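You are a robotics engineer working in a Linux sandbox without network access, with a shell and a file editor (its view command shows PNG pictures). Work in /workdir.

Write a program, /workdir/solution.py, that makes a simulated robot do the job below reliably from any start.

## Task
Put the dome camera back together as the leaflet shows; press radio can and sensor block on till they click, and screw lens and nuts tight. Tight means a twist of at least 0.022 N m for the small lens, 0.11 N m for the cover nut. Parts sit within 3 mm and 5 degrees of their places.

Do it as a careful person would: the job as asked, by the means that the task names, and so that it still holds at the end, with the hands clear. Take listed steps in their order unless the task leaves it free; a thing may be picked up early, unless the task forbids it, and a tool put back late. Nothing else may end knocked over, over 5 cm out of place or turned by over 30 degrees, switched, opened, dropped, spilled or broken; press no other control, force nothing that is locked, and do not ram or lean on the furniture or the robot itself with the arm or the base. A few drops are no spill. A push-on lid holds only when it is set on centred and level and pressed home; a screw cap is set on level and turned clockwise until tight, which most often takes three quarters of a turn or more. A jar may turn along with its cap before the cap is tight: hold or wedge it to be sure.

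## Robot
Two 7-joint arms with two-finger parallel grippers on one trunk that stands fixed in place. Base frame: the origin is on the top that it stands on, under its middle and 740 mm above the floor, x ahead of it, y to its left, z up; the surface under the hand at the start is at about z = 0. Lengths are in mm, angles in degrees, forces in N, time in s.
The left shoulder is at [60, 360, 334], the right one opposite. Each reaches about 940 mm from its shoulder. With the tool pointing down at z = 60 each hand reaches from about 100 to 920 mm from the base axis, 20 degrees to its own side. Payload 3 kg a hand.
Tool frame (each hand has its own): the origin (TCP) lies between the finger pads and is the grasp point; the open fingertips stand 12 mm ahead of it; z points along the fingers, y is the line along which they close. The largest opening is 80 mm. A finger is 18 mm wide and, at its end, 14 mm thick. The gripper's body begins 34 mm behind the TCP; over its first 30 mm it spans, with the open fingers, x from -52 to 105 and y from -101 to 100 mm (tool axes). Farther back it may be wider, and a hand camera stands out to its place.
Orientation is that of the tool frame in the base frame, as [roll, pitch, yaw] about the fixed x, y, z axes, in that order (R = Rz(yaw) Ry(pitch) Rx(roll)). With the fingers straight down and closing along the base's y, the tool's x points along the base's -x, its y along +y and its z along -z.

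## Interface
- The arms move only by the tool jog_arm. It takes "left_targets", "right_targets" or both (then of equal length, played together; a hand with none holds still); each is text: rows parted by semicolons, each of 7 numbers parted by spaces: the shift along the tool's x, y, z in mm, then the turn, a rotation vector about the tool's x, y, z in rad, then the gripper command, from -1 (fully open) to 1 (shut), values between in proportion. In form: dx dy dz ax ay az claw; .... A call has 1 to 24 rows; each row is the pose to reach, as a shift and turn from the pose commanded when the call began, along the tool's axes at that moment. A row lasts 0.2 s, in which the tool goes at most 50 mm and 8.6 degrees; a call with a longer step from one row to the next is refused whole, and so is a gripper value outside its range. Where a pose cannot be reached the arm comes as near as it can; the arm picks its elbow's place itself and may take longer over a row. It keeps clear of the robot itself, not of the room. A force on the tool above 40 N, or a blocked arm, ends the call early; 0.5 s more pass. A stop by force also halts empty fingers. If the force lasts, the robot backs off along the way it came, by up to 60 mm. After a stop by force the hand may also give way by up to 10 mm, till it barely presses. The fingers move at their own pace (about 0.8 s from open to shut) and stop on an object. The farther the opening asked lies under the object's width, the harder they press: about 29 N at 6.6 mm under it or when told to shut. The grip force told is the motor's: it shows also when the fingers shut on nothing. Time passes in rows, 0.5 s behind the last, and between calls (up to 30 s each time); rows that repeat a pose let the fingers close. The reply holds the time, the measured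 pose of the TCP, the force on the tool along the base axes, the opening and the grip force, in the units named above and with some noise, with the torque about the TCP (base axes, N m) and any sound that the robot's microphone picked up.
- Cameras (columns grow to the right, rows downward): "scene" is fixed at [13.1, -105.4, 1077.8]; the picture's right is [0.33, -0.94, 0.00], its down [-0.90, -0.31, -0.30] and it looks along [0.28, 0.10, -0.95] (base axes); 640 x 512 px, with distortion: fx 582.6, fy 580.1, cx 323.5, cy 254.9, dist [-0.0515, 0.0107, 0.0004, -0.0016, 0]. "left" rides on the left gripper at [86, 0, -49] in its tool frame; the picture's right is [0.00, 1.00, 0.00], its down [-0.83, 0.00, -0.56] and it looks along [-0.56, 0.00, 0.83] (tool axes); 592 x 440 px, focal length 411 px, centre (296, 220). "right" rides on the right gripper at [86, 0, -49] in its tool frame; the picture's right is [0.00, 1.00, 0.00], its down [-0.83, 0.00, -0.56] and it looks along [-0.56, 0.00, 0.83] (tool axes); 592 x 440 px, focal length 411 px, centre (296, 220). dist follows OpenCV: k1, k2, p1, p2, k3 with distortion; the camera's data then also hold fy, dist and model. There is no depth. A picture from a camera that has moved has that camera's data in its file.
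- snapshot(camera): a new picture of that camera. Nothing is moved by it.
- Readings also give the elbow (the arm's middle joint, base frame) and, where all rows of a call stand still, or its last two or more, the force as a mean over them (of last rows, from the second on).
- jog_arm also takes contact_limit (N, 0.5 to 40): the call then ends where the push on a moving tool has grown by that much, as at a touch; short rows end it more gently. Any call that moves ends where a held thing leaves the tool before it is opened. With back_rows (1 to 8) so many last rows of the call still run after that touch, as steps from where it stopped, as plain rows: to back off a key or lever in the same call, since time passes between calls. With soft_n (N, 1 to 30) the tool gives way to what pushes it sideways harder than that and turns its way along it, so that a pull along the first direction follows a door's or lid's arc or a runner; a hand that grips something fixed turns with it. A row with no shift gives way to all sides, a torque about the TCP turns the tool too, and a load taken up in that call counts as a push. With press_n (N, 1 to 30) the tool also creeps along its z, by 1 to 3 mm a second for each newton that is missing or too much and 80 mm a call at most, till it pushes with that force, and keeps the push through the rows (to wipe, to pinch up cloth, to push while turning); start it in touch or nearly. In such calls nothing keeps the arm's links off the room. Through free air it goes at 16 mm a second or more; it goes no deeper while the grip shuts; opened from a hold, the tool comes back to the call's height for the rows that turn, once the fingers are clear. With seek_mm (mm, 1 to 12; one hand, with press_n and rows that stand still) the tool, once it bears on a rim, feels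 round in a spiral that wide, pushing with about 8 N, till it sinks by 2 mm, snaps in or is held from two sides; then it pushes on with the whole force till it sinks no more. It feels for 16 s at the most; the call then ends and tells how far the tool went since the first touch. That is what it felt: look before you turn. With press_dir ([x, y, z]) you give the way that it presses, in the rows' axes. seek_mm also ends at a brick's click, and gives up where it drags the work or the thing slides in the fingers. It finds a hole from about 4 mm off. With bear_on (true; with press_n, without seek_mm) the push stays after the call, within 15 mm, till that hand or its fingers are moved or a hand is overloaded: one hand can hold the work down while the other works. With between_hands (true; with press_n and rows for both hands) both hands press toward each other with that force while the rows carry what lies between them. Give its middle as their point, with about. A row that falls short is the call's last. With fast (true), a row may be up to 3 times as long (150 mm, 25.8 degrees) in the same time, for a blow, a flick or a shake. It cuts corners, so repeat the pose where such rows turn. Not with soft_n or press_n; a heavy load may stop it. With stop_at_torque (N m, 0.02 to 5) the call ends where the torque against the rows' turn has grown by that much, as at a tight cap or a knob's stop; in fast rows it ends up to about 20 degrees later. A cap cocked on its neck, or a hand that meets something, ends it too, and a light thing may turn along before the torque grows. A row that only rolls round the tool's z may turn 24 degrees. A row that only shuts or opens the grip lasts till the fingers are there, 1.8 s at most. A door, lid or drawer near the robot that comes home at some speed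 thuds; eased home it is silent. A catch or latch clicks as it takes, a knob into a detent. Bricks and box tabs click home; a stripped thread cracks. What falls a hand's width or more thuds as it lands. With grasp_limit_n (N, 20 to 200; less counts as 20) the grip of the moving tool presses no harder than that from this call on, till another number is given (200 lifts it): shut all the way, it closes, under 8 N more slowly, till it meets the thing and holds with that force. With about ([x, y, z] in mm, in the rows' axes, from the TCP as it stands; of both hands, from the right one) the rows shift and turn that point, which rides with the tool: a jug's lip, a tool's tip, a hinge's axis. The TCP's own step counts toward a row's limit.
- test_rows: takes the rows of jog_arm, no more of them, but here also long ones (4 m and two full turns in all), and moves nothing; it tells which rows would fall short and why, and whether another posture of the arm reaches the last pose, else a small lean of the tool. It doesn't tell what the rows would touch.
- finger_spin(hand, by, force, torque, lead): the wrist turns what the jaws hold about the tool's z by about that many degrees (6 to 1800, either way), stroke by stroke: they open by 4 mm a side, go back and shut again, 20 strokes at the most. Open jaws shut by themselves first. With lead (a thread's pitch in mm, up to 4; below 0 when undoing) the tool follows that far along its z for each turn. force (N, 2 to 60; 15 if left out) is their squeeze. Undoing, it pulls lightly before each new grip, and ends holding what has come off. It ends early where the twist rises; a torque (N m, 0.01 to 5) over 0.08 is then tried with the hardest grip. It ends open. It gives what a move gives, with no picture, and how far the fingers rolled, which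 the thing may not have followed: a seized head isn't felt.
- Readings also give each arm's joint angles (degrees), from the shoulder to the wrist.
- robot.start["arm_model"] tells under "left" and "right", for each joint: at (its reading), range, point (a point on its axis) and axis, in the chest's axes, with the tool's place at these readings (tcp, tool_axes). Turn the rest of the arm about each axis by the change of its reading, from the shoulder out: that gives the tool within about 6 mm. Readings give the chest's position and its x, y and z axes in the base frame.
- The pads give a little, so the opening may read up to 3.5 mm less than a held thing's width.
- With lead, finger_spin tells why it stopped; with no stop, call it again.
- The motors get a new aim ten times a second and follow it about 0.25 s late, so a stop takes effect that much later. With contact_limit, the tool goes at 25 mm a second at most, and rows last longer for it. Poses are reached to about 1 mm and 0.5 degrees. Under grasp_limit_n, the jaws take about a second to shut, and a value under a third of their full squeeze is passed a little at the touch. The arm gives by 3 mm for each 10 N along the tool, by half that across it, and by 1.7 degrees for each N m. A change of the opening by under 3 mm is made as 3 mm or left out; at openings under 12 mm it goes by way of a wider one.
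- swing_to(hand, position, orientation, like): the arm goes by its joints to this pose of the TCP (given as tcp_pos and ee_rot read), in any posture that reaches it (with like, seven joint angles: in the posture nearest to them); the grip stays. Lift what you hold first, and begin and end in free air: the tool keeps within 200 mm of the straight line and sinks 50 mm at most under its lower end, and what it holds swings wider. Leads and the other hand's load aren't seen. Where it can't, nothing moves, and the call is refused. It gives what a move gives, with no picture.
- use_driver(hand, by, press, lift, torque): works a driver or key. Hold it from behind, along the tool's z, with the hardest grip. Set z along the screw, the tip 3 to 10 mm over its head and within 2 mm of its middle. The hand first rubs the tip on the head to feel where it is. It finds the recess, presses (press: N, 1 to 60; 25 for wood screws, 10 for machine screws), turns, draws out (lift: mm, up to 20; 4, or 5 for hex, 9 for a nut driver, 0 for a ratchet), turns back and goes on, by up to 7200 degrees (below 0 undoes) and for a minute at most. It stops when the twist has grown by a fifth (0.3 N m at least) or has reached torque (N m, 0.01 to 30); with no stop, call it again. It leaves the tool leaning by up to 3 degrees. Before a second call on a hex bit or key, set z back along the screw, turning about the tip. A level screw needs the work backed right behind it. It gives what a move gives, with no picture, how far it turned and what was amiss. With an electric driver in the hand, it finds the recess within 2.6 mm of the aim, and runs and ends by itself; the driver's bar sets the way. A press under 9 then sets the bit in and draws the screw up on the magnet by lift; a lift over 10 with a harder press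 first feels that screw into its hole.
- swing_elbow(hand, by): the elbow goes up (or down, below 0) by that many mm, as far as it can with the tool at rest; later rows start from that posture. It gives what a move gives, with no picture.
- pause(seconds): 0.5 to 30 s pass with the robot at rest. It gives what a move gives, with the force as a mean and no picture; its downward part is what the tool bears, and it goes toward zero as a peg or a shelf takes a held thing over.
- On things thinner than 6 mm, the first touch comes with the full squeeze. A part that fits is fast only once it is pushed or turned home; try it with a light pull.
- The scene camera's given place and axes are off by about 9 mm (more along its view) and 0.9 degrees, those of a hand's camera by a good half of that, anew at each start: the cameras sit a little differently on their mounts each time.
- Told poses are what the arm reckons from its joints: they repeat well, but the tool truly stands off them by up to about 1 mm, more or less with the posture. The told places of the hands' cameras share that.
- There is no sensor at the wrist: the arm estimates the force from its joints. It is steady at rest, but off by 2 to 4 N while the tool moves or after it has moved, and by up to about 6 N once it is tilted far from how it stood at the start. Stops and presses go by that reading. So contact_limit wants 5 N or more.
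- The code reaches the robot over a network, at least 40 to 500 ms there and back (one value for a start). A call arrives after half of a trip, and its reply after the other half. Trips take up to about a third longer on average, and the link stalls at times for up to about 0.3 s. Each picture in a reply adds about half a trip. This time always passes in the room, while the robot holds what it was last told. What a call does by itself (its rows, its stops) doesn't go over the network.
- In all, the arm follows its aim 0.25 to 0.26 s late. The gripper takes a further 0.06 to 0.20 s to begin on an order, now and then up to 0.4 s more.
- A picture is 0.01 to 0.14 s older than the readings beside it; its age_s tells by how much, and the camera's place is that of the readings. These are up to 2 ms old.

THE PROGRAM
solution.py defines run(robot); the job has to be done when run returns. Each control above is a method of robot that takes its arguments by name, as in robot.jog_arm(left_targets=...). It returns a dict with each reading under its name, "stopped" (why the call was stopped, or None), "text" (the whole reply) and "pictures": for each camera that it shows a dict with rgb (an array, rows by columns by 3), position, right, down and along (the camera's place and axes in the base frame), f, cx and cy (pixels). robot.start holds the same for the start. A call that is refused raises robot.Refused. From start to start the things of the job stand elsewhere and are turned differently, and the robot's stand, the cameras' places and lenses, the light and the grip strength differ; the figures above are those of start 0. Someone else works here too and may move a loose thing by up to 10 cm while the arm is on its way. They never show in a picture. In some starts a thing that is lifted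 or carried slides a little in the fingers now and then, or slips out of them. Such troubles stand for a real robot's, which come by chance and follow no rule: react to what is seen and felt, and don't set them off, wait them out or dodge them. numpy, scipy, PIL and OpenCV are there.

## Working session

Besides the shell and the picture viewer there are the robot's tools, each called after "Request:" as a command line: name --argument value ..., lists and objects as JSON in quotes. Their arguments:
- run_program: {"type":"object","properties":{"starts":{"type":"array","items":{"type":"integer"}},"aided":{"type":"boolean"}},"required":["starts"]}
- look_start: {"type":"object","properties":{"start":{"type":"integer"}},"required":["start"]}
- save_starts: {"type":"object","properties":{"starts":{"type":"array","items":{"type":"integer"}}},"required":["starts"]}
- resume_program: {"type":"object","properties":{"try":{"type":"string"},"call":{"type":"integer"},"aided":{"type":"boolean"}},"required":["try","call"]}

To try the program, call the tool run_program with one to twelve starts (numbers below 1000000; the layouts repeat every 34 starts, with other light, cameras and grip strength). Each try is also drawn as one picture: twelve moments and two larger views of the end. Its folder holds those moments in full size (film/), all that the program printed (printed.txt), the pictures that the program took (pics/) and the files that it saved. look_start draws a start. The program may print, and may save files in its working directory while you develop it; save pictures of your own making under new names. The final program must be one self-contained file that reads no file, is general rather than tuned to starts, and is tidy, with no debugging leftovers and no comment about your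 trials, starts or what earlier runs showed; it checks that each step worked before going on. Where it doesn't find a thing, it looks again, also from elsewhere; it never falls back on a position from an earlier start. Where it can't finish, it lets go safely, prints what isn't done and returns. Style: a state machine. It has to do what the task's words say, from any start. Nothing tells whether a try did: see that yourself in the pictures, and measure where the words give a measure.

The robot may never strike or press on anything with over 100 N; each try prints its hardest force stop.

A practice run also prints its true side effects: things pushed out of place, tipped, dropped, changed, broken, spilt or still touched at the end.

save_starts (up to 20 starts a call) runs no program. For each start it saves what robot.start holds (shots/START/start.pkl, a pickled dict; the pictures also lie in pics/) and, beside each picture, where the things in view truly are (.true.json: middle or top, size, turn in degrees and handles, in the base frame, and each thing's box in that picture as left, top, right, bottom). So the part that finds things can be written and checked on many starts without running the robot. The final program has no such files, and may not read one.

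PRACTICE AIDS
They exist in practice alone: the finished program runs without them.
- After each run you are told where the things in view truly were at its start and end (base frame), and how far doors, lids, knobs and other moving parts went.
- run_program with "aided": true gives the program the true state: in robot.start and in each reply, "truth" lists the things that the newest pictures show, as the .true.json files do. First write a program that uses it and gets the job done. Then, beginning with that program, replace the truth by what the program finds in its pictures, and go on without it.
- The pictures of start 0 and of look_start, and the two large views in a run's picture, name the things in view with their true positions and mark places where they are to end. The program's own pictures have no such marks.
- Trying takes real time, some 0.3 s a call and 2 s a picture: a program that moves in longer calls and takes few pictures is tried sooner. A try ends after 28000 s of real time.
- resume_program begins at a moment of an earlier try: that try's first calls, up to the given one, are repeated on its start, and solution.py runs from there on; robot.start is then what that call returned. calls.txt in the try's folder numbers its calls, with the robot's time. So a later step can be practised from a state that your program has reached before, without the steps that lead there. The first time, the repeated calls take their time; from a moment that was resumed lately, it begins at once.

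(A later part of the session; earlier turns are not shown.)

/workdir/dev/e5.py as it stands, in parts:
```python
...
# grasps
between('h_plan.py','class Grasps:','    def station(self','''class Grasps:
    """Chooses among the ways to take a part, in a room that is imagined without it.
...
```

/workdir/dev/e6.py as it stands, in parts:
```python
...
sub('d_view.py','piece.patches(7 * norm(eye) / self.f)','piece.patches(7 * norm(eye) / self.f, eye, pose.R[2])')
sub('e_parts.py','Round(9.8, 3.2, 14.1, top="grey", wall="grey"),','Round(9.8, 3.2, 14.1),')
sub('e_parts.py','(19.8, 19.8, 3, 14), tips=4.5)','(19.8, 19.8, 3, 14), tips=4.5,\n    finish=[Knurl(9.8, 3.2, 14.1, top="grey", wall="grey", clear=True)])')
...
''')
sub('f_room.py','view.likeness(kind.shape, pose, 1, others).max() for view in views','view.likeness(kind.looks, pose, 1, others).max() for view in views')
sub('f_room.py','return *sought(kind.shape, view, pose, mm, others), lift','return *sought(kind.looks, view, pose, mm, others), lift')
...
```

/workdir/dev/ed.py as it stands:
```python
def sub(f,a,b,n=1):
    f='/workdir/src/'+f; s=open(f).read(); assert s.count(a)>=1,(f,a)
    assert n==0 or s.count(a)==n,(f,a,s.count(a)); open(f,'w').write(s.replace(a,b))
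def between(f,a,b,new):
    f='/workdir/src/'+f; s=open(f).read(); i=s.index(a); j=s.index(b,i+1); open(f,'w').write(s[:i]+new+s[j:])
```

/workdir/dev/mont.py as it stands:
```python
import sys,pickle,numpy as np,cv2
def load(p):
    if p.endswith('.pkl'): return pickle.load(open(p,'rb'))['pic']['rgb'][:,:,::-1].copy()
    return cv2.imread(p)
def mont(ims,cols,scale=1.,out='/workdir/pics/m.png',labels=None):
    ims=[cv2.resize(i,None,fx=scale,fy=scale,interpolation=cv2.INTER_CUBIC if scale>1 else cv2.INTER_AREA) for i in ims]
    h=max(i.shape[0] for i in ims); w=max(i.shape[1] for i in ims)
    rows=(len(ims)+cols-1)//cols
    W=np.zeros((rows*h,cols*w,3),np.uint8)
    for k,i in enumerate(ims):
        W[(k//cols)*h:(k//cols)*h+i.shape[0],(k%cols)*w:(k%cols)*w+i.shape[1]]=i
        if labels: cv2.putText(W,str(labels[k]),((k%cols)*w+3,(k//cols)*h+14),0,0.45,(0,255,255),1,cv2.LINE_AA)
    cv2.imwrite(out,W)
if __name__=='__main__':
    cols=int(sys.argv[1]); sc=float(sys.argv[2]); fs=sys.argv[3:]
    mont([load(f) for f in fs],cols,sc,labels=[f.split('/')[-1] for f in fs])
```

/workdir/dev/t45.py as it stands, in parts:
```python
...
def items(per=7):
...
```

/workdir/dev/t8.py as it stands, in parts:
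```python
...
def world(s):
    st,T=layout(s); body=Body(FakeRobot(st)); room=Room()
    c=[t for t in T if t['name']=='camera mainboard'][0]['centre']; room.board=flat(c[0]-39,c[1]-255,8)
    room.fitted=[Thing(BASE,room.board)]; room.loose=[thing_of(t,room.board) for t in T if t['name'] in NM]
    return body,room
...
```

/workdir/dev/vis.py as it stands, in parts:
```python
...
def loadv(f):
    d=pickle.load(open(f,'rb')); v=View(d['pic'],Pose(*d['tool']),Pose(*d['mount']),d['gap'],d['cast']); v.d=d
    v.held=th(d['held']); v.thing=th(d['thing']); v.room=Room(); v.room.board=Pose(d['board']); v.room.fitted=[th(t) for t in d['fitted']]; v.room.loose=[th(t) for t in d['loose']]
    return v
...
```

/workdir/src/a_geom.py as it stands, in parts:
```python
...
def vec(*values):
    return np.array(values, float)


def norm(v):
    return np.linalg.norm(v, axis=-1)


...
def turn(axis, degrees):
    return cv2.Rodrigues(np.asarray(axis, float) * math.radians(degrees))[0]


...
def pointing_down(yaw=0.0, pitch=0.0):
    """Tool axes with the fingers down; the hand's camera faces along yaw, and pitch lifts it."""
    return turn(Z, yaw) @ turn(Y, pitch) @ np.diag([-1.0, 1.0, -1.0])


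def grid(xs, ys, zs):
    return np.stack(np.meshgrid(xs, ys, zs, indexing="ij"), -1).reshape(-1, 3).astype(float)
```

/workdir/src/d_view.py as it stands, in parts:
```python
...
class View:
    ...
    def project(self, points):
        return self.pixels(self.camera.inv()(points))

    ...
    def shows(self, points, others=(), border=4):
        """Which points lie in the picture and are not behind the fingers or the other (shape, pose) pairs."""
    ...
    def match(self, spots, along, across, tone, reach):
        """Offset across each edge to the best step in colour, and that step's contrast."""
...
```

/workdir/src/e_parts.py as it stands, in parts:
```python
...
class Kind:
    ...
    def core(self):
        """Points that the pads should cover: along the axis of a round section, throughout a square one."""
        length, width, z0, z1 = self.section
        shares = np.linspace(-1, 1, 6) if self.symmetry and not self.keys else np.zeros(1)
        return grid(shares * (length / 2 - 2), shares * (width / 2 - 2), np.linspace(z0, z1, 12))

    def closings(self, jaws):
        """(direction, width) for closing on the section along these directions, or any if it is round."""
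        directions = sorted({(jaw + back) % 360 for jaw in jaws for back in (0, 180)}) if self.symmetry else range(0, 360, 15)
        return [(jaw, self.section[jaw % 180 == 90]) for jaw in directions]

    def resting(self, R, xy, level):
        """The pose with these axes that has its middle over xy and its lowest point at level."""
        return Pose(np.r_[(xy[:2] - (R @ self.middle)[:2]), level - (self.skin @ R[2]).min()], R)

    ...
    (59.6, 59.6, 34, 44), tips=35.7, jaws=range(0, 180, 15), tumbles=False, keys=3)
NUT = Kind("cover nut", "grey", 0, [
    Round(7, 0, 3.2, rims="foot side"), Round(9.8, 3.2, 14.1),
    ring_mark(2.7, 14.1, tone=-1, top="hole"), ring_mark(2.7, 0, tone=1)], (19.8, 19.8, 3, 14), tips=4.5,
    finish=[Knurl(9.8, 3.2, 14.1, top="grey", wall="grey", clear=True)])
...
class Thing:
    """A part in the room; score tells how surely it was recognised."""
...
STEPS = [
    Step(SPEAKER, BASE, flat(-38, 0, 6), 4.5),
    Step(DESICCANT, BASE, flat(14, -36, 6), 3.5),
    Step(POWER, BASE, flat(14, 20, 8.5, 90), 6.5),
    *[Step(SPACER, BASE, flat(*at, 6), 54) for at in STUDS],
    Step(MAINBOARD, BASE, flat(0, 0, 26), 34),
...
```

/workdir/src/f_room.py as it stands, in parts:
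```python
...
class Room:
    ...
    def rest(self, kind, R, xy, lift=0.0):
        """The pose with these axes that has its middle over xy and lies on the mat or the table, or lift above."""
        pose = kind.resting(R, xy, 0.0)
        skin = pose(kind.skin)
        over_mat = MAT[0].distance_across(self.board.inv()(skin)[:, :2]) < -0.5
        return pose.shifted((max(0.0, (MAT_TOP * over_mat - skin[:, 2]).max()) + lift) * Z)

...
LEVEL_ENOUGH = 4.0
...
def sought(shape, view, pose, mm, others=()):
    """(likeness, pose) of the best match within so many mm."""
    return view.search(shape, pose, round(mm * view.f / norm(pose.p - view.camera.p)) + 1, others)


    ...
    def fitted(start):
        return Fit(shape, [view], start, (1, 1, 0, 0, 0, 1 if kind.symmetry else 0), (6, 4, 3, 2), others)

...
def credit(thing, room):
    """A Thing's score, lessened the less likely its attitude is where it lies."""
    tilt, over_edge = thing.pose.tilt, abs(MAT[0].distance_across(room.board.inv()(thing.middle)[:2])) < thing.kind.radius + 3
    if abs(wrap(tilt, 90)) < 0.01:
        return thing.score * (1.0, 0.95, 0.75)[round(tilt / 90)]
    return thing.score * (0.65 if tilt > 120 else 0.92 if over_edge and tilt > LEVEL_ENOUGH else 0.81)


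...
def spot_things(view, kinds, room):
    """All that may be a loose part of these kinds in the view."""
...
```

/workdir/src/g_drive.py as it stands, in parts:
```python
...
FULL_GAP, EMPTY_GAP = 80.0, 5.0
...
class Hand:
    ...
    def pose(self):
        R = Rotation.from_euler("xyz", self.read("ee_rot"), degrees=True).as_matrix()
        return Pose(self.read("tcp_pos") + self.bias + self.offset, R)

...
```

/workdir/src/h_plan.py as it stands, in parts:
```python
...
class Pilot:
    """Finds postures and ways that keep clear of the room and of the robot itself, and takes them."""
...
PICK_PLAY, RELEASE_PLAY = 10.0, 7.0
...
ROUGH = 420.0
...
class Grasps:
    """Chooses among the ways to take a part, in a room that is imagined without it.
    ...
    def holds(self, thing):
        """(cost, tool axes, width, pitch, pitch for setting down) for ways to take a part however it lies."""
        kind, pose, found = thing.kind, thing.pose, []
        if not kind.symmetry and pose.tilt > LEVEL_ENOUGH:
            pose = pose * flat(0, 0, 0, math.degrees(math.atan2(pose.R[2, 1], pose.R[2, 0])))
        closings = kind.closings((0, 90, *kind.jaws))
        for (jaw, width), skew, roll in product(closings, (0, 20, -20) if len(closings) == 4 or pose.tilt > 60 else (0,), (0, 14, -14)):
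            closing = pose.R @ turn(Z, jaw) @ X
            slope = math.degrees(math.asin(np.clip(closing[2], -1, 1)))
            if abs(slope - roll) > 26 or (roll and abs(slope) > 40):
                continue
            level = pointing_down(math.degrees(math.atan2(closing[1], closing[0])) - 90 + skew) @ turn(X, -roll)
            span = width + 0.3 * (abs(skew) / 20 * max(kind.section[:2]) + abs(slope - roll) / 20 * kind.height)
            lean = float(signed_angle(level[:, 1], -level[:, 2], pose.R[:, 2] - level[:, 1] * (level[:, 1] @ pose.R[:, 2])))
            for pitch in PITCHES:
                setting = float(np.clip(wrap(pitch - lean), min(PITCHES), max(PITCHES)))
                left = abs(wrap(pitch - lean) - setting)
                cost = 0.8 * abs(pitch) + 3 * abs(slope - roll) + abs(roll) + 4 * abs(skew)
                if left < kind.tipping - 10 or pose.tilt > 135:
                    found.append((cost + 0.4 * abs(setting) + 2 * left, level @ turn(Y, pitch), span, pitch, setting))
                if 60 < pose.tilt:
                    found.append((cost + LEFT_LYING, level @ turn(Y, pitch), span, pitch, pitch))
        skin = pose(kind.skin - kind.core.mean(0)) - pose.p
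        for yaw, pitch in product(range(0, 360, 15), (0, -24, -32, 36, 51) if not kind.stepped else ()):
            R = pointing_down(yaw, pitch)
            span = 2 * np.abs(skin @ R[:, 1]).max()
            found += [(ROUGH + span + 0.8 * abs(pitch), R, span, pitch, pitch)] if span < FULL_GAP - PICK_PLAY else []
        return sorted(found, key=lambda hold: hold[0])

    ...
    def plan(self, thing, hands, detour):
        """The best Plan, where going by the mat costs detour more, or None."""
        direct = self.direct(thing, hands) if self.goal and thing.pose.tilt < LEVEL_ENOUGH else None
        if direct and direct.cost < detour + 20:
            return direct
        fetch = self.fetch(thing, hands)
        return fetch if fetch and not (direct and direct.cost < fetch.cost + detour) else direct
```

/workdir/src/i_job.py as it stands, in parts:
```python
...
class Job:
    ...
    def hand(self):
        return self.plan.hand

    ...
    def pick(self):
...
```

```bash
cd /workdir; sed -n 1,226p src/d_view.py
```

```text
# ---------------------------------------------------------------- pictures and edge fitting

# Hues as (log red/green, log blue/green) under white light.
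HUES = {"mat": [(-0.31, -0.19), (-0.2, -0.26), (-0.45, -0.24)], "table": [(0.23, -0.32), (0.33, -0.5)],
        "grey": [(0, 0), (0.05, -0.06), (0, 0.12)], "blue": [(-0.45, 0.75), (-0.25, 0.45)],
        "orange": [(0.68, -1.1), (0.55, -0.8), (0.8, -1.6)], "brass": [(0.25, -1.1), (0.15, -0.8), (0.3, -1.6)],
        "red": [(0.9, 0.0), (0.5, -0.03)], "teal": [(-0.9, 0.0), (-0.6, -0.03)], "green": [(-0.75, -0.55), (-0.5, -0.5)],
        "violet": [(0.18, 0.56)]}
EDGE_BINS = 16


class View:
    """One picture of a hand's camera with the poses that belong to it."""

    def __init__(self, picture, tool, mount, gap, cast=(0, 0)):
        self.image = picture["rgb"].astype(np.float32)
        self.soft = cv2.GaussianBlur(self.image, (0, 0), 0.7)
        self.f, self.centre = float(picture["f"]), vec(picture["cx"], picture["cy"])
        self.tool, self.camera, self.fingers, self.cast = tool, tool * mount, finger_shape(gap), cast

    @cached_property
    def chroma(self):
        level = np.log(cv2.GaussianBlur(self.image, (0, 0), 1.1) + 4)
        return level[..., ::2] - level[..., 1:2]

    @cached_property
    def colours(self):
        """For each colour's name, how far each pixel is of that colour."""
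        u, v = (self.chroma[..., i] - np.float32(self.cast[i]) for i in range(2))
        far = {name: np.min([np.hypot(u - a, v - b) for a, b in hues], 0) for name, hues in HUES.items()}
        nearest = np.min(list(far.values()), 0)
        maps = {name: np.clip(1 - (value - nearest) / 0.08, 0, 1) for name, value in far.items()}
        maps["ground"] = np.maximum(maps["mat"], maps["table"])
        ground = np.float32(maps["ground"] == 1) + 1e-3
        level = np.log(self.soft.mean(2) + 4)
        level -= cv2.blur(level * ground, (141, 141)) / cv2.blur(ground, (141, 141))
        maps["dark"] = np.maximum(maps["grey"] * np.clip(1 - 4 * level, 0, 1), np.clip(-2.0 - 4 * level, 0, 1))
        maps["light"] = maps["grey"] * np.clip(1 + 4 * level, 0, 1)
        maps["glossy"] = np.maximum(maps["green"], maps["light"])
        maps["hole"] = np.maximum(maps["ground"], maps["dark"])
        return maps

    @cached_property
    def edge_maps(self):
        """For each direction, how clear an edge near each pixel is that runs across it: unsigned, rising, falling."""
        scale = 1 / (8 * (cv2.blur(self.soft.mean(2), (7, 7)) + 25))[..., None]
        gx, gy = cv2.Sobel(self.soft, -1, 1, 0) * scale, cv2.Sobel(self.soft, -1, 0, 1) * scale
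        xx, xy, yy, bright_x, bright_y = dot(gx, gx), dot(gx, gy), dot(gy, gy), gx.sum(2), gy.sum(2)
        maps = []
        for angle in np.arange(EDGE_BINS // 2) * 2 * math.pi / EDGE_BINS:
            c, s = math.cos(angle), math.sin(angle)
            across = np.abs(c * c * xx + 2 * c * s * xy + s * s * yy)
            clear = edge_weight(np.sqrt(across) - 1.2 * np.sqrt(np.abs(xx + yy - across)))
            rising = c * bright_x + s * bright_y > 0
            maps.append([cv2.GaussianBlur(m, (0, 0), 0.7) for m in (clear, clear * rising, clear * ~rising)])
        return maps

    @cached_property
    def wide_edge_maps(self):
        return np.array([[cv2.dilate(m, np.ones((4, 4))) for m in tones] for tones in self.edge_maps])

    def pixels(self, in_camera):
        return in_camera[..., :2] / np.maximum(in_camera[..., 2:], 1.0) * self.f + self.centre

    def project(self, points):
        return self.pixels(self.camera.inv()(points))

    def on_level(self, pixels, z):
        """Where the rays through these pixels meet the level z."""
        pixels = np.asarray(pixels, float)
        rays = np.concatenate([(pixels - self.centre) / self.f, np.ones((*pixels.shape[:-1], 1))], -1) @ self.camera.R.T
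        return self.camera.p + rays * ((z - self.camera.p[2]) / np.minimum(rays[..., 2:], -1e-3))

    def sample(self, pixels, image=None):
        spots = pixels.reshape(-1, 2).astype(np.float32)
        padded = np.zeros((-(-max(len(spots), 1) // 1024) * 1024, 2), np.float32)
        padded[:len(spots)] = spots
        values = cv2.remap(self.soft if image is None else image, padded.reshape(-1, 1024, 2), None,
                           cv2.INTER_LINEAR, borderMode=cv2.BORDER_REPLICATE)
        return values.reshape(len(padded), -1)[:len(spots)].reshape(*pixels.shape[:-1], -1)

    def shows(self, points, others=(), border=4):
        """Which points lie in the picture and are not behind the fingers or the other (shape, pose) pairs."""
        local = self.camera.inv()(points)
        pixels, size = self.pixels(local), self.image.shape[1::-1]
        seen = (local[:, 2] > 20) & (pixels > border).all(1) & (pixels < vec(*size) - 1 - border).all(1)
        for shape, pose in ((self.fingers, self.tool), *others):
            back = pose.inv()
            seen &= ~hidden_by(shape, back(points), back(self.camera.p))
        return seen

    def outline(self, shape, pose, others=(), spacing=4.0):
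        """Visible edge points of a shape with their directions, in the shape's own axes."""
        eye = pose.inv()(self.camera.p)
        step = spacing * norm(eye) / self.f
        rows = np.vstack([row for piece in shape for row in piece.edges(eye, step)])
        return rows[self.shows(pose(rows[:, :3]), others) & ~hidden_by(shape, rows[:, :3], eye)]

    def patches(self, shape, pose, others=()):
        """(colour, pixel) for visible points on the shape's coloured faces."""
        eye = pose.inv()(self.camera.p)
        found = []
        for colour, points in [pair for piece in shape for pair in piece.patches(7 * norm(eye) / self.f, eye, pose.R[2])]:
            seen = self.shows(pose(points), others) & ~hidden_by(shape, points, eye)
            found += [(colour, pixel) for pixel in self.project(pose(points[seen]))]
        return found

    def sweep(self, samples, reach):
        """Mean of (map, pixel) samples for each shift of the pixels by up to reach."""
        total, (height, width) = np.zeros((2 * reach + 1,) * 2, np.float32), self.image.shape[:2]
        for image, (u, v) in samples:
            u, v = round(u) - reach, round(v) - reach
            patch = image[max(v, 0):min(v + len(total), height), max(u, 0):min(u + len(total), width)]
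            total[max(-v, 0):max(-v, 0) + patch.shape[0], max(-u, 0):max(-u, 0) + patch.shape[1]] += patch
        return total / max(len(samples), 1)

    def edge_points(self, shape, pose, others):
        """Visible edge points of a shape, with the direction and the tone by which each picks its edge map."""
        rows = self.outline(shape, pose, others, spacing=5.0)
        _, _, across = self.edge_frames(rows, self.camera.inv() * pose)
        bins = np.round(np.arctan2(across[:, 1], across[:, 0]) * EDGE_BINS / (2 * np.pi)).astype(int) % EDGE_BINS
        tones = (rows[:, 6] * np.where(bins < EDGE_BINS // 2, 1, -1)).astype(int)
        return pose(rows[:, :3]), bins % (EDGE_BINS // 2), tones

    def likeness(self, shape, pose, reach, others=()):
        """How well edges and colours agree with the shape, for each shift of it in the picture by up to reach."""
        points, bins, tones = self.edge_points(shape, pose, others)
        edges = [(self.edge_maps[b][t], spot) for b, t, spot in zip(bins, tones, self.project(points).tolist())]
        colours = [(self.colours[colour], pixel.tolist()) for colour, pixel in self.patches(shape, pose, others)]
        return self.sweep(edges, reach) * (0.15 + 0.85 * self.sweep(colours, reach)) * min(1.0, len(points) / 12)

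    def evidence(self, shape, pose, shifts, others=()):
        """For each shift of the shape in the room, how many of its edge points speak for it rather than against."""
        points, bins, tones = self.edge_points(shape, pose, others)
        spots = np.clip(self.project(points + shifts[:, None]).round(), 0, vec(*self.image.shape[1::-1]) - 1).astype(int)
        return (self.wide_edge_maps[bins, tones, spots[..., 1], spots[..., 0]] - 0.3).sum(1)

    def search(self, shape, pose, reach, others=()):
        """The best likeness within reach pixels, and the pose slid level to there."""
        likeness = self.likeness(shape, pose, reach, others)
        row, column = np.unravel_index(likeness.argmax(), likeness.shape)
        spot = self.on_level(self.project(pose.p) + (column - reach, row - reach), pose.p[2])
        return float(likeness.max()), Pose(spot, pose.R)

    def edge_frames(self, rows, in_camera):
        """Pixels of edge points, and unit vectors along and across the edges."""
        spots = self.pixels(in_camera(rows[:, :3]))
        along = unit(self.pixels(in_camera(rows[:, :3] + 0.05 * rows[:, 3:6])) - spots)
        return spots, along, along[:, ::-1] * (1, -1)

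    def match(self, spots, along, across, tone, reach):
        """Offset across each edge to the best step in colour, and that step's contrast."""
        offsets = np.arange(-reach - 1, reach + 1.01, 0.5)
        strip = (spots[:, None, None] + offsets[:, None, None] * across[:, None, None]
                 + vec(-1.3, 0, 1.3)[:, None] * along[:, None, None])
        profile = self.sample(strip).mean(2)
        change = profile[:, 2:] - profile[:, :-2]
        slope = norm(change) * (change.sum(-1) * tone[:, None] >= 0) / (profile.mean((1, 2))[:, None] + 25)
        before, middle, after = slope[:, :-2], slope[:, 1:-1], slope[:, 2:]
        offsets = offsets[2:-2]
        merit = np.sqrt(middle) * ((middle >= before) & (middle >= after)) * np.exp(-(offsets / reach) ** 2)
        rows, best = np.arange(len(spots)), merit.argmax(1)
        a, b, c = before[rows, best], middle[rows, best], after[rows, best]
        shift = np.clip(0.5 * (a - c) / np.minimum(a - 2 * b + c, -1e-9), -0.5, 0.5)
        return offsets[best] + 0.5 * shift, b * (merit[rows, best] > 0)


def edge_weight(contrast):
    return np.clip((contrast - 0.02) / 0.08, 0, 1)


def fit_edges(shape, views, placed, spread, reaches, others=()):
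    """Parameters x that lay the shape's edges on the pictures; placed(x, view) gives (shape pose, camera pose).

    Also returns the share of the edge points that found a clear edge close by, and their number.
    """
    x, support, count = np.zeros(len(spread)), 0.0, 0
    prior = np.diag(1 / np.asarray(spread, float) ** 2)

    def in_camera(values, view):
        pose, camera = placed(values, view)
        return camera.inv() * pose

    for reach in reaches:
        slopes, offsets, weights = [], [], []
        for view in views:
            pose, view.camera = placed(x, view)
            rows = view.outline(shape, pose, others)
            if len(rows) < 6:
                continue
            spots, along, across = view.edge_frames(rows, in_camera(x, view))
            offset, contrast = view.match(spots, along, across, rows[:, 6], reach)
            moved = [view.pixels(in_camera(x + step, view)(rows[:, :3])) for step in 1e-4 * np.eye(len(x))]
            slopes.append(dot(np.array(moved) - spots, across).T / 1e-4)
            offsets.append(offset)
            weights.append(edge_weight(contrast))
        if not slopes:
            return x, 0.0, 0
        J, offset, weight = np.vstack(slopes), np.concatenate(offsets), np.concatenate(weights)
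        step = np.zeros_like(x)
        for scale in (reach, reach / 2, reach / 3, reach / 4):
            trust = weight / (1 + ((offset - J @ step) / scale) ** 2) ** 2
            step = np.linalg.solve((J.T * trust) @ J + prior, (J.T * trust) @ offset - prior @ x)
        x = x + step
        support, count = float(np.mean(weight * (np.abs(offset - J @ step) < 1.0))), len(offset)
    return x, support, count


class Fit:
    """A shape's pose as fitted to pictures, moving only within spread (3 shifts in mm, 3 turns in degrees)."""

    def __init__(self, shape, views, guess, spread, reaches=(5, 3, 2), others=(), axes=None):
        axes = np.eye(3) if axes is None else axes
        spread = np.array(spread, float) * np.repeat([1, math.pi / 180], 3)
        free = spread > 0

        def pose_at(x):
            step = np.zeros(6)
            step[free] = x
            return guess.nudged(np.r_[axes @ step[:3], axes @ step[3:]])

        x, self.support, self.count = fit_edges(shape, views, lambda x, view: (pose_at(x), view.camera),
                                                spread[free], reaches, others)
        self.pose = pose_at(x)
```

```bash
cd /workdir/dev; cat > t63.py <<'E'
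from vis import *
P=NUT.resting(turn(Z,-91)@turn(X,90),vec(170,-342,0),0); m=P(NUT.middle)
for run,rng in (('032_start53',range(13,22)),('034_start53',range(20,142))):
  for n in rng:
    v=loadv(f'../runs/{run}/v{n:03d}.pkl')
    if v.shows(m[None],border=10)[0] and v.d['state'] in ('survey','search'):
        ts=[t for t in spot_things(v,[NUT],v.room) if norm(t.middle-m)<15]
        print(run,n,v.d['state'],v.d['hand'],v.camera.p.round(),v.project(m).round(),[(round(t.score,2),round(t.pose.tilt)) for t in ts], round(sought(NUT.looks,v,P,4)[0]/0.7,2))
for n in (139,140,211):
    v=loadv(f'../runs/034_start53/v{n:03d}.pkl')
    print(n,[round(sought(NUT.looks,v,NUT.resting(turn(Z,y)@turn(X,90),m,0),5)[0]/0.7,2) for y in range(-131,-50,5)])
E
python3 t63.py
```

```text
032_start53 18 survey right [ 125. -150.  336.] [ 57. 151.] [(0.51, 90)] 0.52
032_start53 19 survey right [ 214. -348.  328.] [303. 266.] [(0.55, 90)] 0.57
034_start53 59 search right [ 188. -240.  336.] [194. 138.] [(0.58, 90)] 0.61
034_start53 61 search right [ 243. -343.  328.] [297. 230.] [(0.49, 90)] 0.53
034_start53 62 search right [ 213. -348.  328.] [303. 268.] [(0.57, 90)] 0.56
034_start53 65 search right [ 263. -268.  337.] [199. 104.] [(0.54, 90)] 0.54
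034_start53 68 search right [  88. -202.  328.] [115. 222.] [(0.51, 90)] 0.58
034_start53 70 search right [ 264. -488.  336.] [477. 103.] [(0.57, 90)] 0.6
034_start53 71 search right [ 125. -150.  337.] [ 55. 151.] [(0.51, 90)] 0.53
034_start53 129 search right [ 126. -150.  336.] [84. 89.] [(0.56, 90)] 0.55
034_start53 138 search right [ 266. -270.  337.] [316.  72.] [(0.67, 90)] 0.72
034_start53 141 search right [ 240. -344.  328.] [296. 234.] [(0.45, 90)] 0.51
139 [0.26, 0.28, 0.34, 0.32, 0.32, 0.34, 0.43, 0.47, 0.5, 0.56, 0.53, 0.35, 0.34, 0.35, 0.35, 0.34, 0.34]
140 [0.16, 0.18, 0.23, 0.38, 0.38, 0.38, 0.44, 0.48, 0.54, 0.49, 0.41, 0.37, 0.28, 0.24, 0.25, 0.2, 0.16]
211 [0.25, 0.26, 0.36, 0.37, 0.35, 0.37, 0.42, 0.6, 0.59, 0.6, 0.53, 0.42, 0.4, 0.41, 0.39, 0.27, 0.27]
```

```bash
cd /workdir/runs; grep -H "recognised .* cover nut" 02[0-9]*/log.txt 03*/log.txt | sed 's/\/log.txt: *recognised//; s/cover nut//; s/\[ */[/' | python3 -c "
import sys,re,collections
D=collections.defaultdict(list)
for l in sys.stdin:
    m=re.match(r'(\S+) (\w+) +\[(\S+)\s+(\S+)\s+(\S+)\s*\] y\S+ t(\S+) (\S+)',l)
    if m and float(m[6])>60 and float(m[7])>0.4: D[m[1],round(float(m[3])/30)*30,round(float(m[4])/30)*30].append(m[2][0]+m[7]+'/'+m[6][:-2])
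for k,v in D.items(): print(k,' '.join(v[:9]))
"
```

```text
('025_start17', 450, 510) F0.54/91
('025_start17', 420, 510) F0.52/90 T0.59/90
('025_start17', 150, 510) T0.75/90 T0.51/90 T0.63/90 T0.46/90 T0.74/90 T0.48/90 T0.76/90 T0.48/90
('025_start17', 210, 510) T0.56/93
('025_start17', 150, 540) T0.62/90
('025_start17', 120, 540) T0.57/87
('025_start17', 90, 540) T0.66/90 T0.46/90 T0.99/90
('025_start17', 90, 570) F0.47/84 F0.5/89
('025_start17', 270, 510) F0.46/90 F0.47/96
('025_start17', 60, 540) T0.64/90 T0.6/90
('025_start17', 330, 510) T0.73/90
('025_start17', 420, 540) T0.58/90
('025_start17', 510, 510) T0.68/91 T0.6/91
('025_start17', 570, 510) T0.64/91 T0.61/90 T0.62/91
('025_start17', 180, 540) F0.41/90
('025_start17', 0, 540) T0.7/90
('025_start17', 540, 510) T0.62/91 T0.63/90
('025_start17', 180, 60) F0.41/99
('025_start17', 150, 240) F0.49/80
('025_start17', 120, -180) F0.49/90
('025_start17', 210, -240) F0.55/180 T0.58/180 F0.54/171
('025_start17', 180, -240) T0.56/180
('025_start2', 570, 180) T0.55/90
('025_start2', 690, 150) F0.45/90 T0.55/90
('025_start2', 600, 120) T0.85/69 T0.86/69
('025_start2', 600, 150) T0.87/90
('025_start2', 630, 150) T0.63/90
('025_start2', 570, 150) F0.45/90
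('025_start2', 570, 90) F0.41/80
('025_start2', 570, 60) T0.73/91
('025_start2', 240, -180) F0.48/90 F0.43/90
('025_start2', 0, 30) T0.84/90
('025_start2', 600, -270) T0.69/85
('025_start24', 120, -90) T0.63/90
('025_start24', 120, -60) T0.51/90
('025_start24', 390, 0) F0.45/90 T0.56/90 F0.43/90
('025_start24', 480, 150) F0.47/82
('025_start24', 570, 180) T0.57/90 T0.65/88 T0.78/90
('025_start24', 480, -210) F0.52/90
('025_start24', 510, 180) F0.49/90
('025_start24', 600, 210) T0.67/88
('027_start2', 570, 150) F0.69/90
('027_start2', 240, -210) F0.47/109
('027_start2', 240, -60) F0.67/91
('027_start2', 540, 120) F0.45/90
('027_start2', 210, -480) T0.68/90 T0.65/90
('027_start2', 450, 0) T0.81/90 T0.72/90
('028_start19', 540, 150) F0.61/94 F0.57/90 F0.41/94
('028_start19', 240, -180) F0.45/99 F0.43/90 F0.46/101
('028_start19', 180, -330) F0.53/90 T0.64/90 T0.58/90 T0.57/76 T0.57/90
('028_start19', 270, -90) F0.45/90
('028_start19', 540, -180) F0.57/78
('028_start26', 180, -240) T0.65/90 T0.49/90 T0.66/90 T0.66/90
('028_start26', 450, 0) T0.73/90 T0.66/90
('028_start28', 240, -180) F0.42/107
('028_start28', 180, -450) T0.72/90 T0.65/90
('028_start28', 450, 0) T0.75/90 T0.8/90
('034_start53', 240, -180) F0.42/96 F0.45/97
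('034_start53', 180, -330) F0.52/90 T0.69/77 T0.63/80 T0.62/90
('034_start53', 240, -210) F0.47/111 F0.44/102
('034_start53', 540, -270) F0.63/90
('034_start53', 510, -180) F0.44/118
('034_start53', 630, 150) F0.49/90
('034_start53', 540, -240) F0.55/90
('034_start53', 570, -30) F0.5/73
```

```bash
cd /workdir/dev; cat > /tmp/e.py <<'E'
from ed import *
between('e_parts.py','''        """Points that the pads should cover''','''    def closings''','''        """Points that the pads should cover: near the axis of a round section, throughout a square one."""
        length, width, z0, z1 = self.section
        reach = (length / 2 - 2, width / 2 - 2) if self.symmetry and not self.keys else (3, 3)
        return grid(*(np.linspace(-half, half, 5) for half in reach), np.linspace(z0, z1, 10))

''')
sub('f_room.py','''(0.65 if tilt > 120 else 0.92 if over_edge and tilt > LEVEL_ENOUGH else 0.81)''','''(0.65 if tilt > (120 if over_edge else 60) else 0.92 if over_edge and tilt > LEVEL_ENOUGH else 0.81)''')
between('h_plan.py','''        for yaw, pitch in product(range(0, 360, 15), (0, -24''','''        return sorted(found, key=lambda hold''','''        for yaw, pitch, roll in product(range(0, 360, 15), (0, -24, -34, 36, 51) if not kind.stepped else (), (0, 12, -12)):
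            R = pointing_down(yaw) @ turn(X, roll) @ turn(Y, pitch)
            span = 2 * np.abs(skin @ R[:, 1]).max()
            if span < FULL_GAP - PICK_PLAY:
                found.append((ROUGH + span + 0.8 * abs(pitch) + abs(roll), R, span, pitch, pitch))
''')
E
PYTHONPATH=. python3 /tmp/e.py; cat > t58.py <<'E'
from t8 import *
for xy in ((float(sys.argv[1]),-342),):
  body,room=world(19); P=Pilot(body,room); room.loose=[]
  for step in STEPS[:-3]:
    host=[t for t in room.fitted if t.kind is step.host][0]; room.fitted.append(Thing(step.kind,host.pose*step.place))
  goal=room.fitted[-1].pose*STEPS[-1].place
  for R in [np.eye(3)]+[turn(Z,y)@turn(X,90) for y in (-100,-91,-80,-45,0,45,90,135,180,225)]:
    t0=time.time(); th=Thing(NUT,room.rest(NUT,R,vec(*xy,0)))
    p=Grasps(P,room,goal,[]).plan(th,body.hands,180)
    print(xy[0],R[:,2].round(1),p and (p.hand.name,round(p.cost),round(p.width),round(p.pick.cost),p.pick.pose.p.round(),p.pick.pose.R[:,2],p.pick.pose.R[:,1],p.setting),round(time.time()-t0),flush=True)
E
python3 t58.py 170 > /tmp/a.txt & python3 t58.py 167.5 > /tmp/b.txt; wait; sed 's/array//g' /tmp/a.txt /tmp/b.txt
```

```text
170.0 [0. 0. 1.] ('left', 585, 23, 269, ([ 175., -340.,   23.]), ([-0.78,  0.05, -0.62]), ([ 0.25,  0.94, -0.24]), 50.0) 5
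170.0 [-1.   0.2  0. ] ('left', 823, 20, 281, ([ 178., -340.,   23.]), ([-0.78, -0.02, -0.62]), ([ 0.17,  0.96, -0.24]), 50) 8
170.0 [-1.  0.  0.] ('left', 848, 26, 223, ([ 175., -341.,   23.]), ([-0.77,  0.13, -0.62]), ([ 0.35,  0.91, -0.24]), 50) 11
170.0 [-1.  -0.2  0. ] ('left', 930, 26, 295, ([ 177., -340.,   24.]), ([-0.78, -0.02, -0.62]), ([ 0.17,  0.96, -0.24]), 50) 11
170.0 [-0.7 -0.7  0. ] ('left', 975, 20, 411, ([ 170., -347.,   24.]), ([-0.65, -0.43, -0.62]), ([-0.69,  0.69,  0.24]), 50) 8
170.0 [ 0. -1.  0.] ('left', 995, 21, 318, ([ 175., -342.,   23.]), ([-0.78,  0.07, -0.62]), ([ 0.25,  0.94, -0.21]), 51) 7
170.0 [ 0.7 -0.7  0. ] ('right', 817, 26, 424, ([ 180., -347.,   24.]), ([-0.73,  0.34, -0.59]), ([0.42, 0.91, 0.  ]), -35.0) 7
170.0 [ 1. -0.  0.] ('right', 724, 26, 331, ([ 180., -339.,   24.]), ([-0.76, -0.28, -0.59]), ([-0.34,  0.94,  0.  ]), -35.0) 8
170.0 [0.7 0.7 0. ] ('right', 746, 26, 350, ([ 180., -337.,   24.]), ([-0.73, -0.34, -0.59]), ([-0.42,  0.91,  0.  ]), -35.0) 8
170.0 [0. 1. 0.] ('left', 956, 21, 289, ([ 175., -339.,   23.]), ([-0.78,  0.07, -0.62]), ([ 0.25,  0.94, -0.21]), 51) 6
170.0 [-0.7  0.7  0. ] ('right', 857, 26, 265, ([ 173., -339.,   23.]), ([-0.76,  0.18, -0.62]), ([ 0.41,  0.88, -0.24]), 50) 7
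167.5 [0. 0. 1.] ('left', 652, 23, 336, ([ 172., -340.,   23.]), ([-0.78,  0.05, -0.62]), ([ 0.25,  0.94, -0.24]), 50.0) 6
167.5 [-1.   0.2  0. ] ('left', 891, 20, 348, ([ 175., -340.,   23.]), ([-0.78, -0.02, -0.62]), ([ 0.17,  0.96, -0.24]), 50) 8
167.5 [-1.  0.  0.] ('left', 907, 26, 282, ([ 172., -341.,   23.]), ([-0.77,  0.13, -0.62]), ([ 0.35,  0.91, -0.24]), 50) 10
167.5 [-1.  -0.2  0. ] ('left', 997, 26, 362, ([ 174., -340.,   24.]), ([-0.78, -0.02, -0.62]), ([ 0.17,  0.96, -0.24]), 50) 10
167.5 [-0.7 -0.7  0. ] ('left', 882, 20, 319, ([ 171., -343.,   24.]), ([-0.65, -0.43, -0.62]), ([-0.69,  0.69,  0.24]), 50) 8
167.5 [ 0. -1.  0.] ('left', 1020, 22, 310, ([ 172., -343.,   23.]), ([-0.64, -0.46, -0.62]), ([-0.69,  0.69,  0.21]), 51) 6
167.5 [ 0.7 -0.7  0. ] ('right', 875, 26, 280, ([ 172., -341.,   23.]), ([-0.76,  0.18, -0.62]), ([ 0.41,  0.88, -0.24]), 50) 8
167.5 [ 1. -0.  0.] ('right', 798, 26, 405, ([ 178., -339.,   24.]), ([-0.76, -0.28, -0.59]), ([-0.34,  0.94,  0.  ]), -35.0) 8
167.5 [0.7 0.7 0. ] ('left', 797, 26, 421, ([ 177., -337.,   24.]), ([-0.73, -0.34, -0.59]), ([-0.42,  0.91,  0.  ]), -35.0) 7
167.5 [0. 1. 0.] ('left', 1012, 22, 310, ([ 172., -341.,   23.]), ([-0.64, -0.46, -0.62]), ([-0.69,  0.69,  0.21]), 51) 9
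167.5 [-0.7  0.7  0. ] ('right', 867, 26, 264, ([ 173., -340.,   23.]), ([-0.76,  0.18, -0.62]), ([ 0.41,  0.88, -0.24]), 50) 7
```

```bash
cd /workdir; wc -l src/*.py; ls runs | tail -5; cat src/e_parts.py
```

```text
    92 src/a_geom.py
   116 src/b_arm.py
   178 src/c_shapes.py
   226 src/d_view.py
   176 src/e_parts.py
   284 src/f_room.py
   171 src/g_drive.py
   351 src/h_plan.py
   632 src/i_job.py
  2226 total
032_start47
032_start52
032_start53
033_start18
034_start53


# ---------------------------------------------------------------- the kit

MAT_TOP = 8.0
STUDS = ((61, 0), (-35, 50), (-35, -50))


class Kind:
    """A kind of part, standing on z = 0.

    symmetry is the turn after which it looks the same (0 if round). It is gripped by the section of its shape
    given as (length, width, z0, z1), with the fingertips at the height tips; jaws lists the closing directions
    that suit its place. perch is the height of the kit's holder for it. keys counts the last pieces of the shape,
    if they alone tell the turn of a round body. typical is the likeness that a true match reaches. A reversible
    part looks the same upside down. finish holds pieces that help to recognise it but not to measure its place.
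    """

    def __init__(self, name, hue, symmetry, shape, section=None, tips=0.0, jaws=(0, 90), perch=0.0, tumbles=True,
                 keys=0, typical=0.7, soft=False, reversible=False, finish=()):
        self.name, self.hue, self.symmetry, self.shape = name, hue, symmetry, shape
        self.section, self.tips, self.jaws, self.perch, self.tumbles = section, tips, jaws, perch, tumbles
        self.keys, self.typical, self.soft, self.reversible = shape[len(shape) - keys:], typical, soft, reversible
        self.looks, self.skin = [*shape, *finish], skin_of(shape, 5.0)
        self.height, self.radius = self.skin[:, 2].max(), norm(self.skin[:, :2]).max()
        self.middle = vec(0, 0, self.height / 2)
        foot = self.skin[self.skin[:, 2] < 0.5, :2]
        self.tipping = math.degrees(math.atan2(np.abs(foot).max(0).min(), self.height / 2))
        self.stepped = bool(section) and np.abs(foot[:, 0]).max() > section[0] / 2 + 1

    @cached_property
    def core(self):
        """Points that the pads should cover: near the axis of a round section, throughout a square one."""
        length, width, z0, z1 = self.section
        reach = (length / 2 - 2, width / 2 - 2) if self.symmetry and not self.keys else (3, 3)
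        return grid(*(np.linspace(-half, half, 5) for half in reach), np.linspace(z0, z1, 10))

    def closings(self, jaws):
        """(direction, width) for closing on the section along these directions, or any if it is round."""
        directions = sorted({(jaw + back) % 360 for jaw in jaws for back in (0, 180)}) if self.symmetry else range(0, 360, 15)
        return [(jaw, self.section[jaw % 180 == 90]) for jaw in directions]

    def resting(self, R, xy, level):
        """The pose with these axes that has its middle over xy and its lowest point at level."""
        return Pose(np.r_[(xy[:2] - (R @ self.middle)[:2]), level - (self.skin @ R[2]).min()], R)

    def attitudes(self, way):
        """Axes for all turns of a part that is "upright", "lying" or "inverted"."""
        period = 0 if self.keys else self.symmetry
        poised = {"upright": [np.eye(3)], "inverted": [turn(X, 180)],
                  "lying": [turn(X, 90) @ turn(Z, roll) for roll in range(0, period or 1, 90) if self.tumbles]}[way]
        yaws = np.arange(0, 360 if way == "lying" else period or 1, min(15, 300 / self.radius))
        return [turn(Z, yaw) @ R for R in poised for yaw in yaws]


BASE = Kind("dome base", "grey", 360, [
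    Round(78, 0, 13.6, bore=70, rims=""), Round(72.7, 13.6, 16, bore=70, rims=""),
    Round(70, 0, 6, rims="", top="grey"),
    ring_mark(78, 13.6, tone=1), ring_mark(72.7, 13.6, tone=-1), ring_mark(70, 16, tone=1), ring_mark(70, 6, tone=1),
    *[Round(2.5, 6, 59, at=at, rims="side", clear=True) for at in STUDS], *[ring_mark(1.5, 60, at=at) for at in STUDS],
    Round(16.6, 6, 10.5, bore=14.5, at=(-38, 0), rims="top foot", tone=1),
    box_mark(34.8, 22.9, 9.5, at=(14, -36), tone=1), box_mark(31.5, 19.5, 9.5, at=(14, -36), tone=-1),
    *[box(1.65, 22.9, 6, 9.5, at=(14 + side * 16.6, -36), rims="") for side in (-1, 1)],
    *[box(34.8, 1.7, 6, 9.5, at=(14, -36 + side * 10.6), rims="") for side in (-1, 1)],
    Round(4.7, 6, 8.5, at=(14, 2), tone=1), Round(2.5, 8.5, 14, at=(14, 2), tone=1),
    Round(3.4, 6, 8.5, at=(14, 38), tone=1), Round(1.25, 8.5, 14, at=(14, 38), tone=1),
    box(21.3, 7.4, 6, 8.5, at=(14, 20), rims="top foot", tone=1)], keys=19)
BASE_RIM = BASE.shape[:7]

SPEAKER = Kind("loudspeaker", "grey", 0, [
    Round(14, 0, 11.2, rims="side"), ring_mark(14, 11.2, tone=1), Round(12.3, 11.2, 12.1, rims="top", tone=-1, top="dark")],
    (27.5, 27.5, 0, 11), tips=5.7)
DESICCANT = Kind("desiccant block", "orange", 180, [box(29.8, 17.8, 0, 11.8, top="orange", wall="orange")],
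                 (30, 18, 0, 12), tips=5, reversible=True)
POWER = Kind("power board", "blue", 360, [
    box(48, 30, 0, 1.6, rims="top", top="blue"), box(15.8, 17.8, 1.6, 12.7),
    box(19, 6.8, 1.6, 12.9, rims="top", tone=-1, top="dark"),
    *[Round(4, 12.7, 12.7, at=(0, side * 6.2), rims="", top="brass") for side in (-1, 1)],
    ring_mark(2.9, 1.6, at=(-18, 0), top="hole"), ring_mark(1.6, 1.6, at=(18, 0))],
    (19, 18, 2, 13), tips=4, jaws=(90,), tumbles=False)
SPACER = Kind("brass spacer", "brass", 0, [
    Round(6.3, 0, 20, bore=3, rims="", top="brass", wall="brass"), Round(6.3, 0, 20, clear=True),
    ring_mark(3.5, 20, tone=-1), ring_mark(3.2, 0, tone=1)], (12.7, 12.7, 4, 20), tips=12.5, reversible=True)
MAINBOARD = Kind("mainboard", "glossy", 360, [
    Prism([(68, 3), (39.5, 31.5), (25.2, 43.5), (8.7, 49.6), (-36.9, 58), (-42.1, 53.2), (-50.3, 0),
           (-42.1, -53.2), (-36.9, -58), (8.7, -49.6), (25.2, -43.5), (39.5, -31.5), (68, -3)],
          0, 1.6, rims="top", top="glossy"),
    box(19.6, 19.6, 1.6, 10.8, tone=-1, wall="dark"), box_mark(12.5, 12.5, 10.8, tone=1),
    box(6, 12, 1.6, 6.6, at=(-39, 0), tone=1), *[ring_mark(2.9, 1.6, at=at, tone=-1) for at in STUDS]],
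    (19.8, 19.8, 2, 11), tips=3.2, perch=6.4, tumbles=False, typical=0.45)
BLOCK = Kind("sensor block", "teal", 90, [box(27.9, 27.9, 0, 13.8, top="teal", wall="teal"), Round(6, 13.8, 20, top="dark")],
             (28, 28, 0, 14), tips=3.5)
CAN = Kind("radio can", "grey", 180, [box(17.8, 11.8, 0, 12.8, rims="foot side"), box_mark(17.8, 11.8, 12.8, tone=1, top="light")],
           (18, 12, 0, 13), tips=3.5)
LENS = Kind("small lens", "grey", 0, [
    Round(8.9, 0, 17.5, wall="dark"), ring_mark(7.6, 18, tone=1), ring_mark(6.4, 18, tone=-1, top="violet")],
    (18, 18, 0, 18), tips=5)
RING = Kind("infrared ring", "red", 30, [
    Round(20.8, 0, 6.2, bore=10, top="red", wall="red"),
    *[ring_mark(1.6, 7.5, at=(turn(Z, angle) @ X)[:2] * 17.5, tone=1) for angle in range(0, 360, 30)]],
    (42, 42, 0, 6), tips=-1, jaws=range(0, 180, 15), perch=6.6, tumbles=False, keys=12)
HOOD = Kind("lens hood", "grey", 0, [
    Round(13.9, 0, 8.7, clear=True), Round(13.9, 0, 8.7, bore=9.6, rims="", top="grey", wall="dark"),
    ring_mark(10.1, 8.7, tone=-1)], (28, 28, 0, 9), tips=2.8, soft=True)
LINER = Kind("black liner", "grey", 0, [
    Round(29.2, 0, 14.1, clear=True), Round(29.2, 0, 14.1, bore=21.9, rims="", wall="dark"),
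    Round(24.6, 14.1, 22.2, bore=21.9, rims="top side", top="dark")], (58.4, 58.4, 0, 14), tips=4, typical=0.45)
BUBBLE = Kind("clear bubble", "grey", 0, [
    Round(29.8, 0, 2, bore=25.7, rims="foot", top="grey"), ring_mark(25.7, 2, tone=-1),
    *[Round(r, z0, z1, rims="", clear=True) for r, z0, z1 in ((27, 2, 22), (25, 22, 30), (19, 30, 36), (12, 36, 39))]],
    (54, 54, 2, 16), tips=4, tumbles=False)
COVER = Kind("dome cover", "grey", 360, [
    Round(77.9, 0, 34.2, rims="foot side", clear=True), Round(77.9, 0, 34.2, bore=27.5, rims="", top="grey"),
    ring_mark(77.9, 34.2, tone=1), Round(29.8, 34.2, 43.9, bore=27.5),
    *[ring_mark(3, 34.2, at=at, tone=-1) for at in STUDS]],
    (59.6, 59.6, 34, 44), tips=35.7, jaws=range(0, 180, 15), tumbles=False, keys=3)
NUT = Kind("cover nut", "grey", 0, [
    Round(7, 0, 3.2, rims="foot side"), Round(9.8, 3.2, 14.1),
    ring_mark(2.7, 14.1, tone=-1, top="hole"), ring_mark(2.7, 0, tone=1)], (19.8, 19.8, 3, 14), tips=4.5,
    finish=[Knurl(9.8, 3.2, 14.1, top="grey", wall="grey", clear=True)])

# What shows of the studs once the cover is on.
STUD_ENDS = [piece for at in STUDS for piece in (Round(2.5, 34.2, 45.2, at=at, rims="side"), ring_mark(1.5, 46.2, at=at))]


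class Thing:
    """A part in the room; score tells how surely it was recognised."""

    def __init__(self, kind, pose, score=1.0):
        self.kind, self.pose, self.score = kind, pose, score

    @property
    def middle(self):
        return self.pose(self.kind.middle)

    @property
    def body(self):
        return self.kind.shape, self.pose

    def topped(self, toward):
        """Itself, or turned end over end if it looks the same so and its top then points toward that side."""
        if self.kind.reversible and self.pose.R[:, 2] @ toward < 0:
            return Thing(self.kind, self.pose * Pose(2 * self.kind.middle, turn(X, 180)), self.score)
        return self


class Thread:
    """A screw thread: its pitch, the turns till it is home, the twist to tighten it with and the squeeze for that."""

    def __init__(self, pitch, turns, twist, squeeze):
        self.pitch, self.turns, self.twist, self.squeeze = pitch, turns, twist, squeeze


class Step:
    """One part's place on its host. It begins to engage entry mm above that place, and sinks freely to landing."""

    def __init__(self, kind, host, place, entry, clicks=False, thread=None):
        self.kind, self.host, self.place, self.entry, self.clicks, self.thread = kind, host, place, entry, clicks, thread
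        self.landing = thread.pitch * thread.turns if thread else 1.5 if clicks else 0.0


STEPS = [
    Step(SPEAKER, BASE, flat(-38, 0, 6), 4.5),
    Step(DESICCANT, BASE, flat(14, -36, 6), 3.5),
    Step(POWER, BASE, flat(14, 20, 8.5, 90), 6.5),
    *[Step(SPACER, BASE, flat(*at, 6), 54) for at in STUDS],
    Step(MAINBOARD, BASE, flat(0, 0, 26), 34),
    Step(BLOCK, MAINBOARD, flat(0, 0, 4.9), 6, clicks=True),
    Step(CAN, MAINBOARD, flat(-39, 0, 1.9, 90), 5, clicks=True),
    Step(LENS, MAINBOARD, flat(0, 0, 18.9), 7, thread=Thread(0.5, 3, 0.065, 20)),
    Step(RING, MAINBOARD, flat(0, 0, 18.9), 18),
    Step(HOOD, MAINBOARD, flat(0, 0, 25.1), 12),
    Step(LINER, MAINBOARD, flat(0, 0, 1.6), 32),
    Step(BUBBLE, LINER, flat(0, 0, 15.5), 10),
    Step(COVER, BASE, flat(0, 0, 13.8), 68),
    *[Step(NUT, COVER, flat(*at, 34.2), 12.2, thread=Thread(0.8, 6, 0.16, 60)) for at in STUDS]]
```

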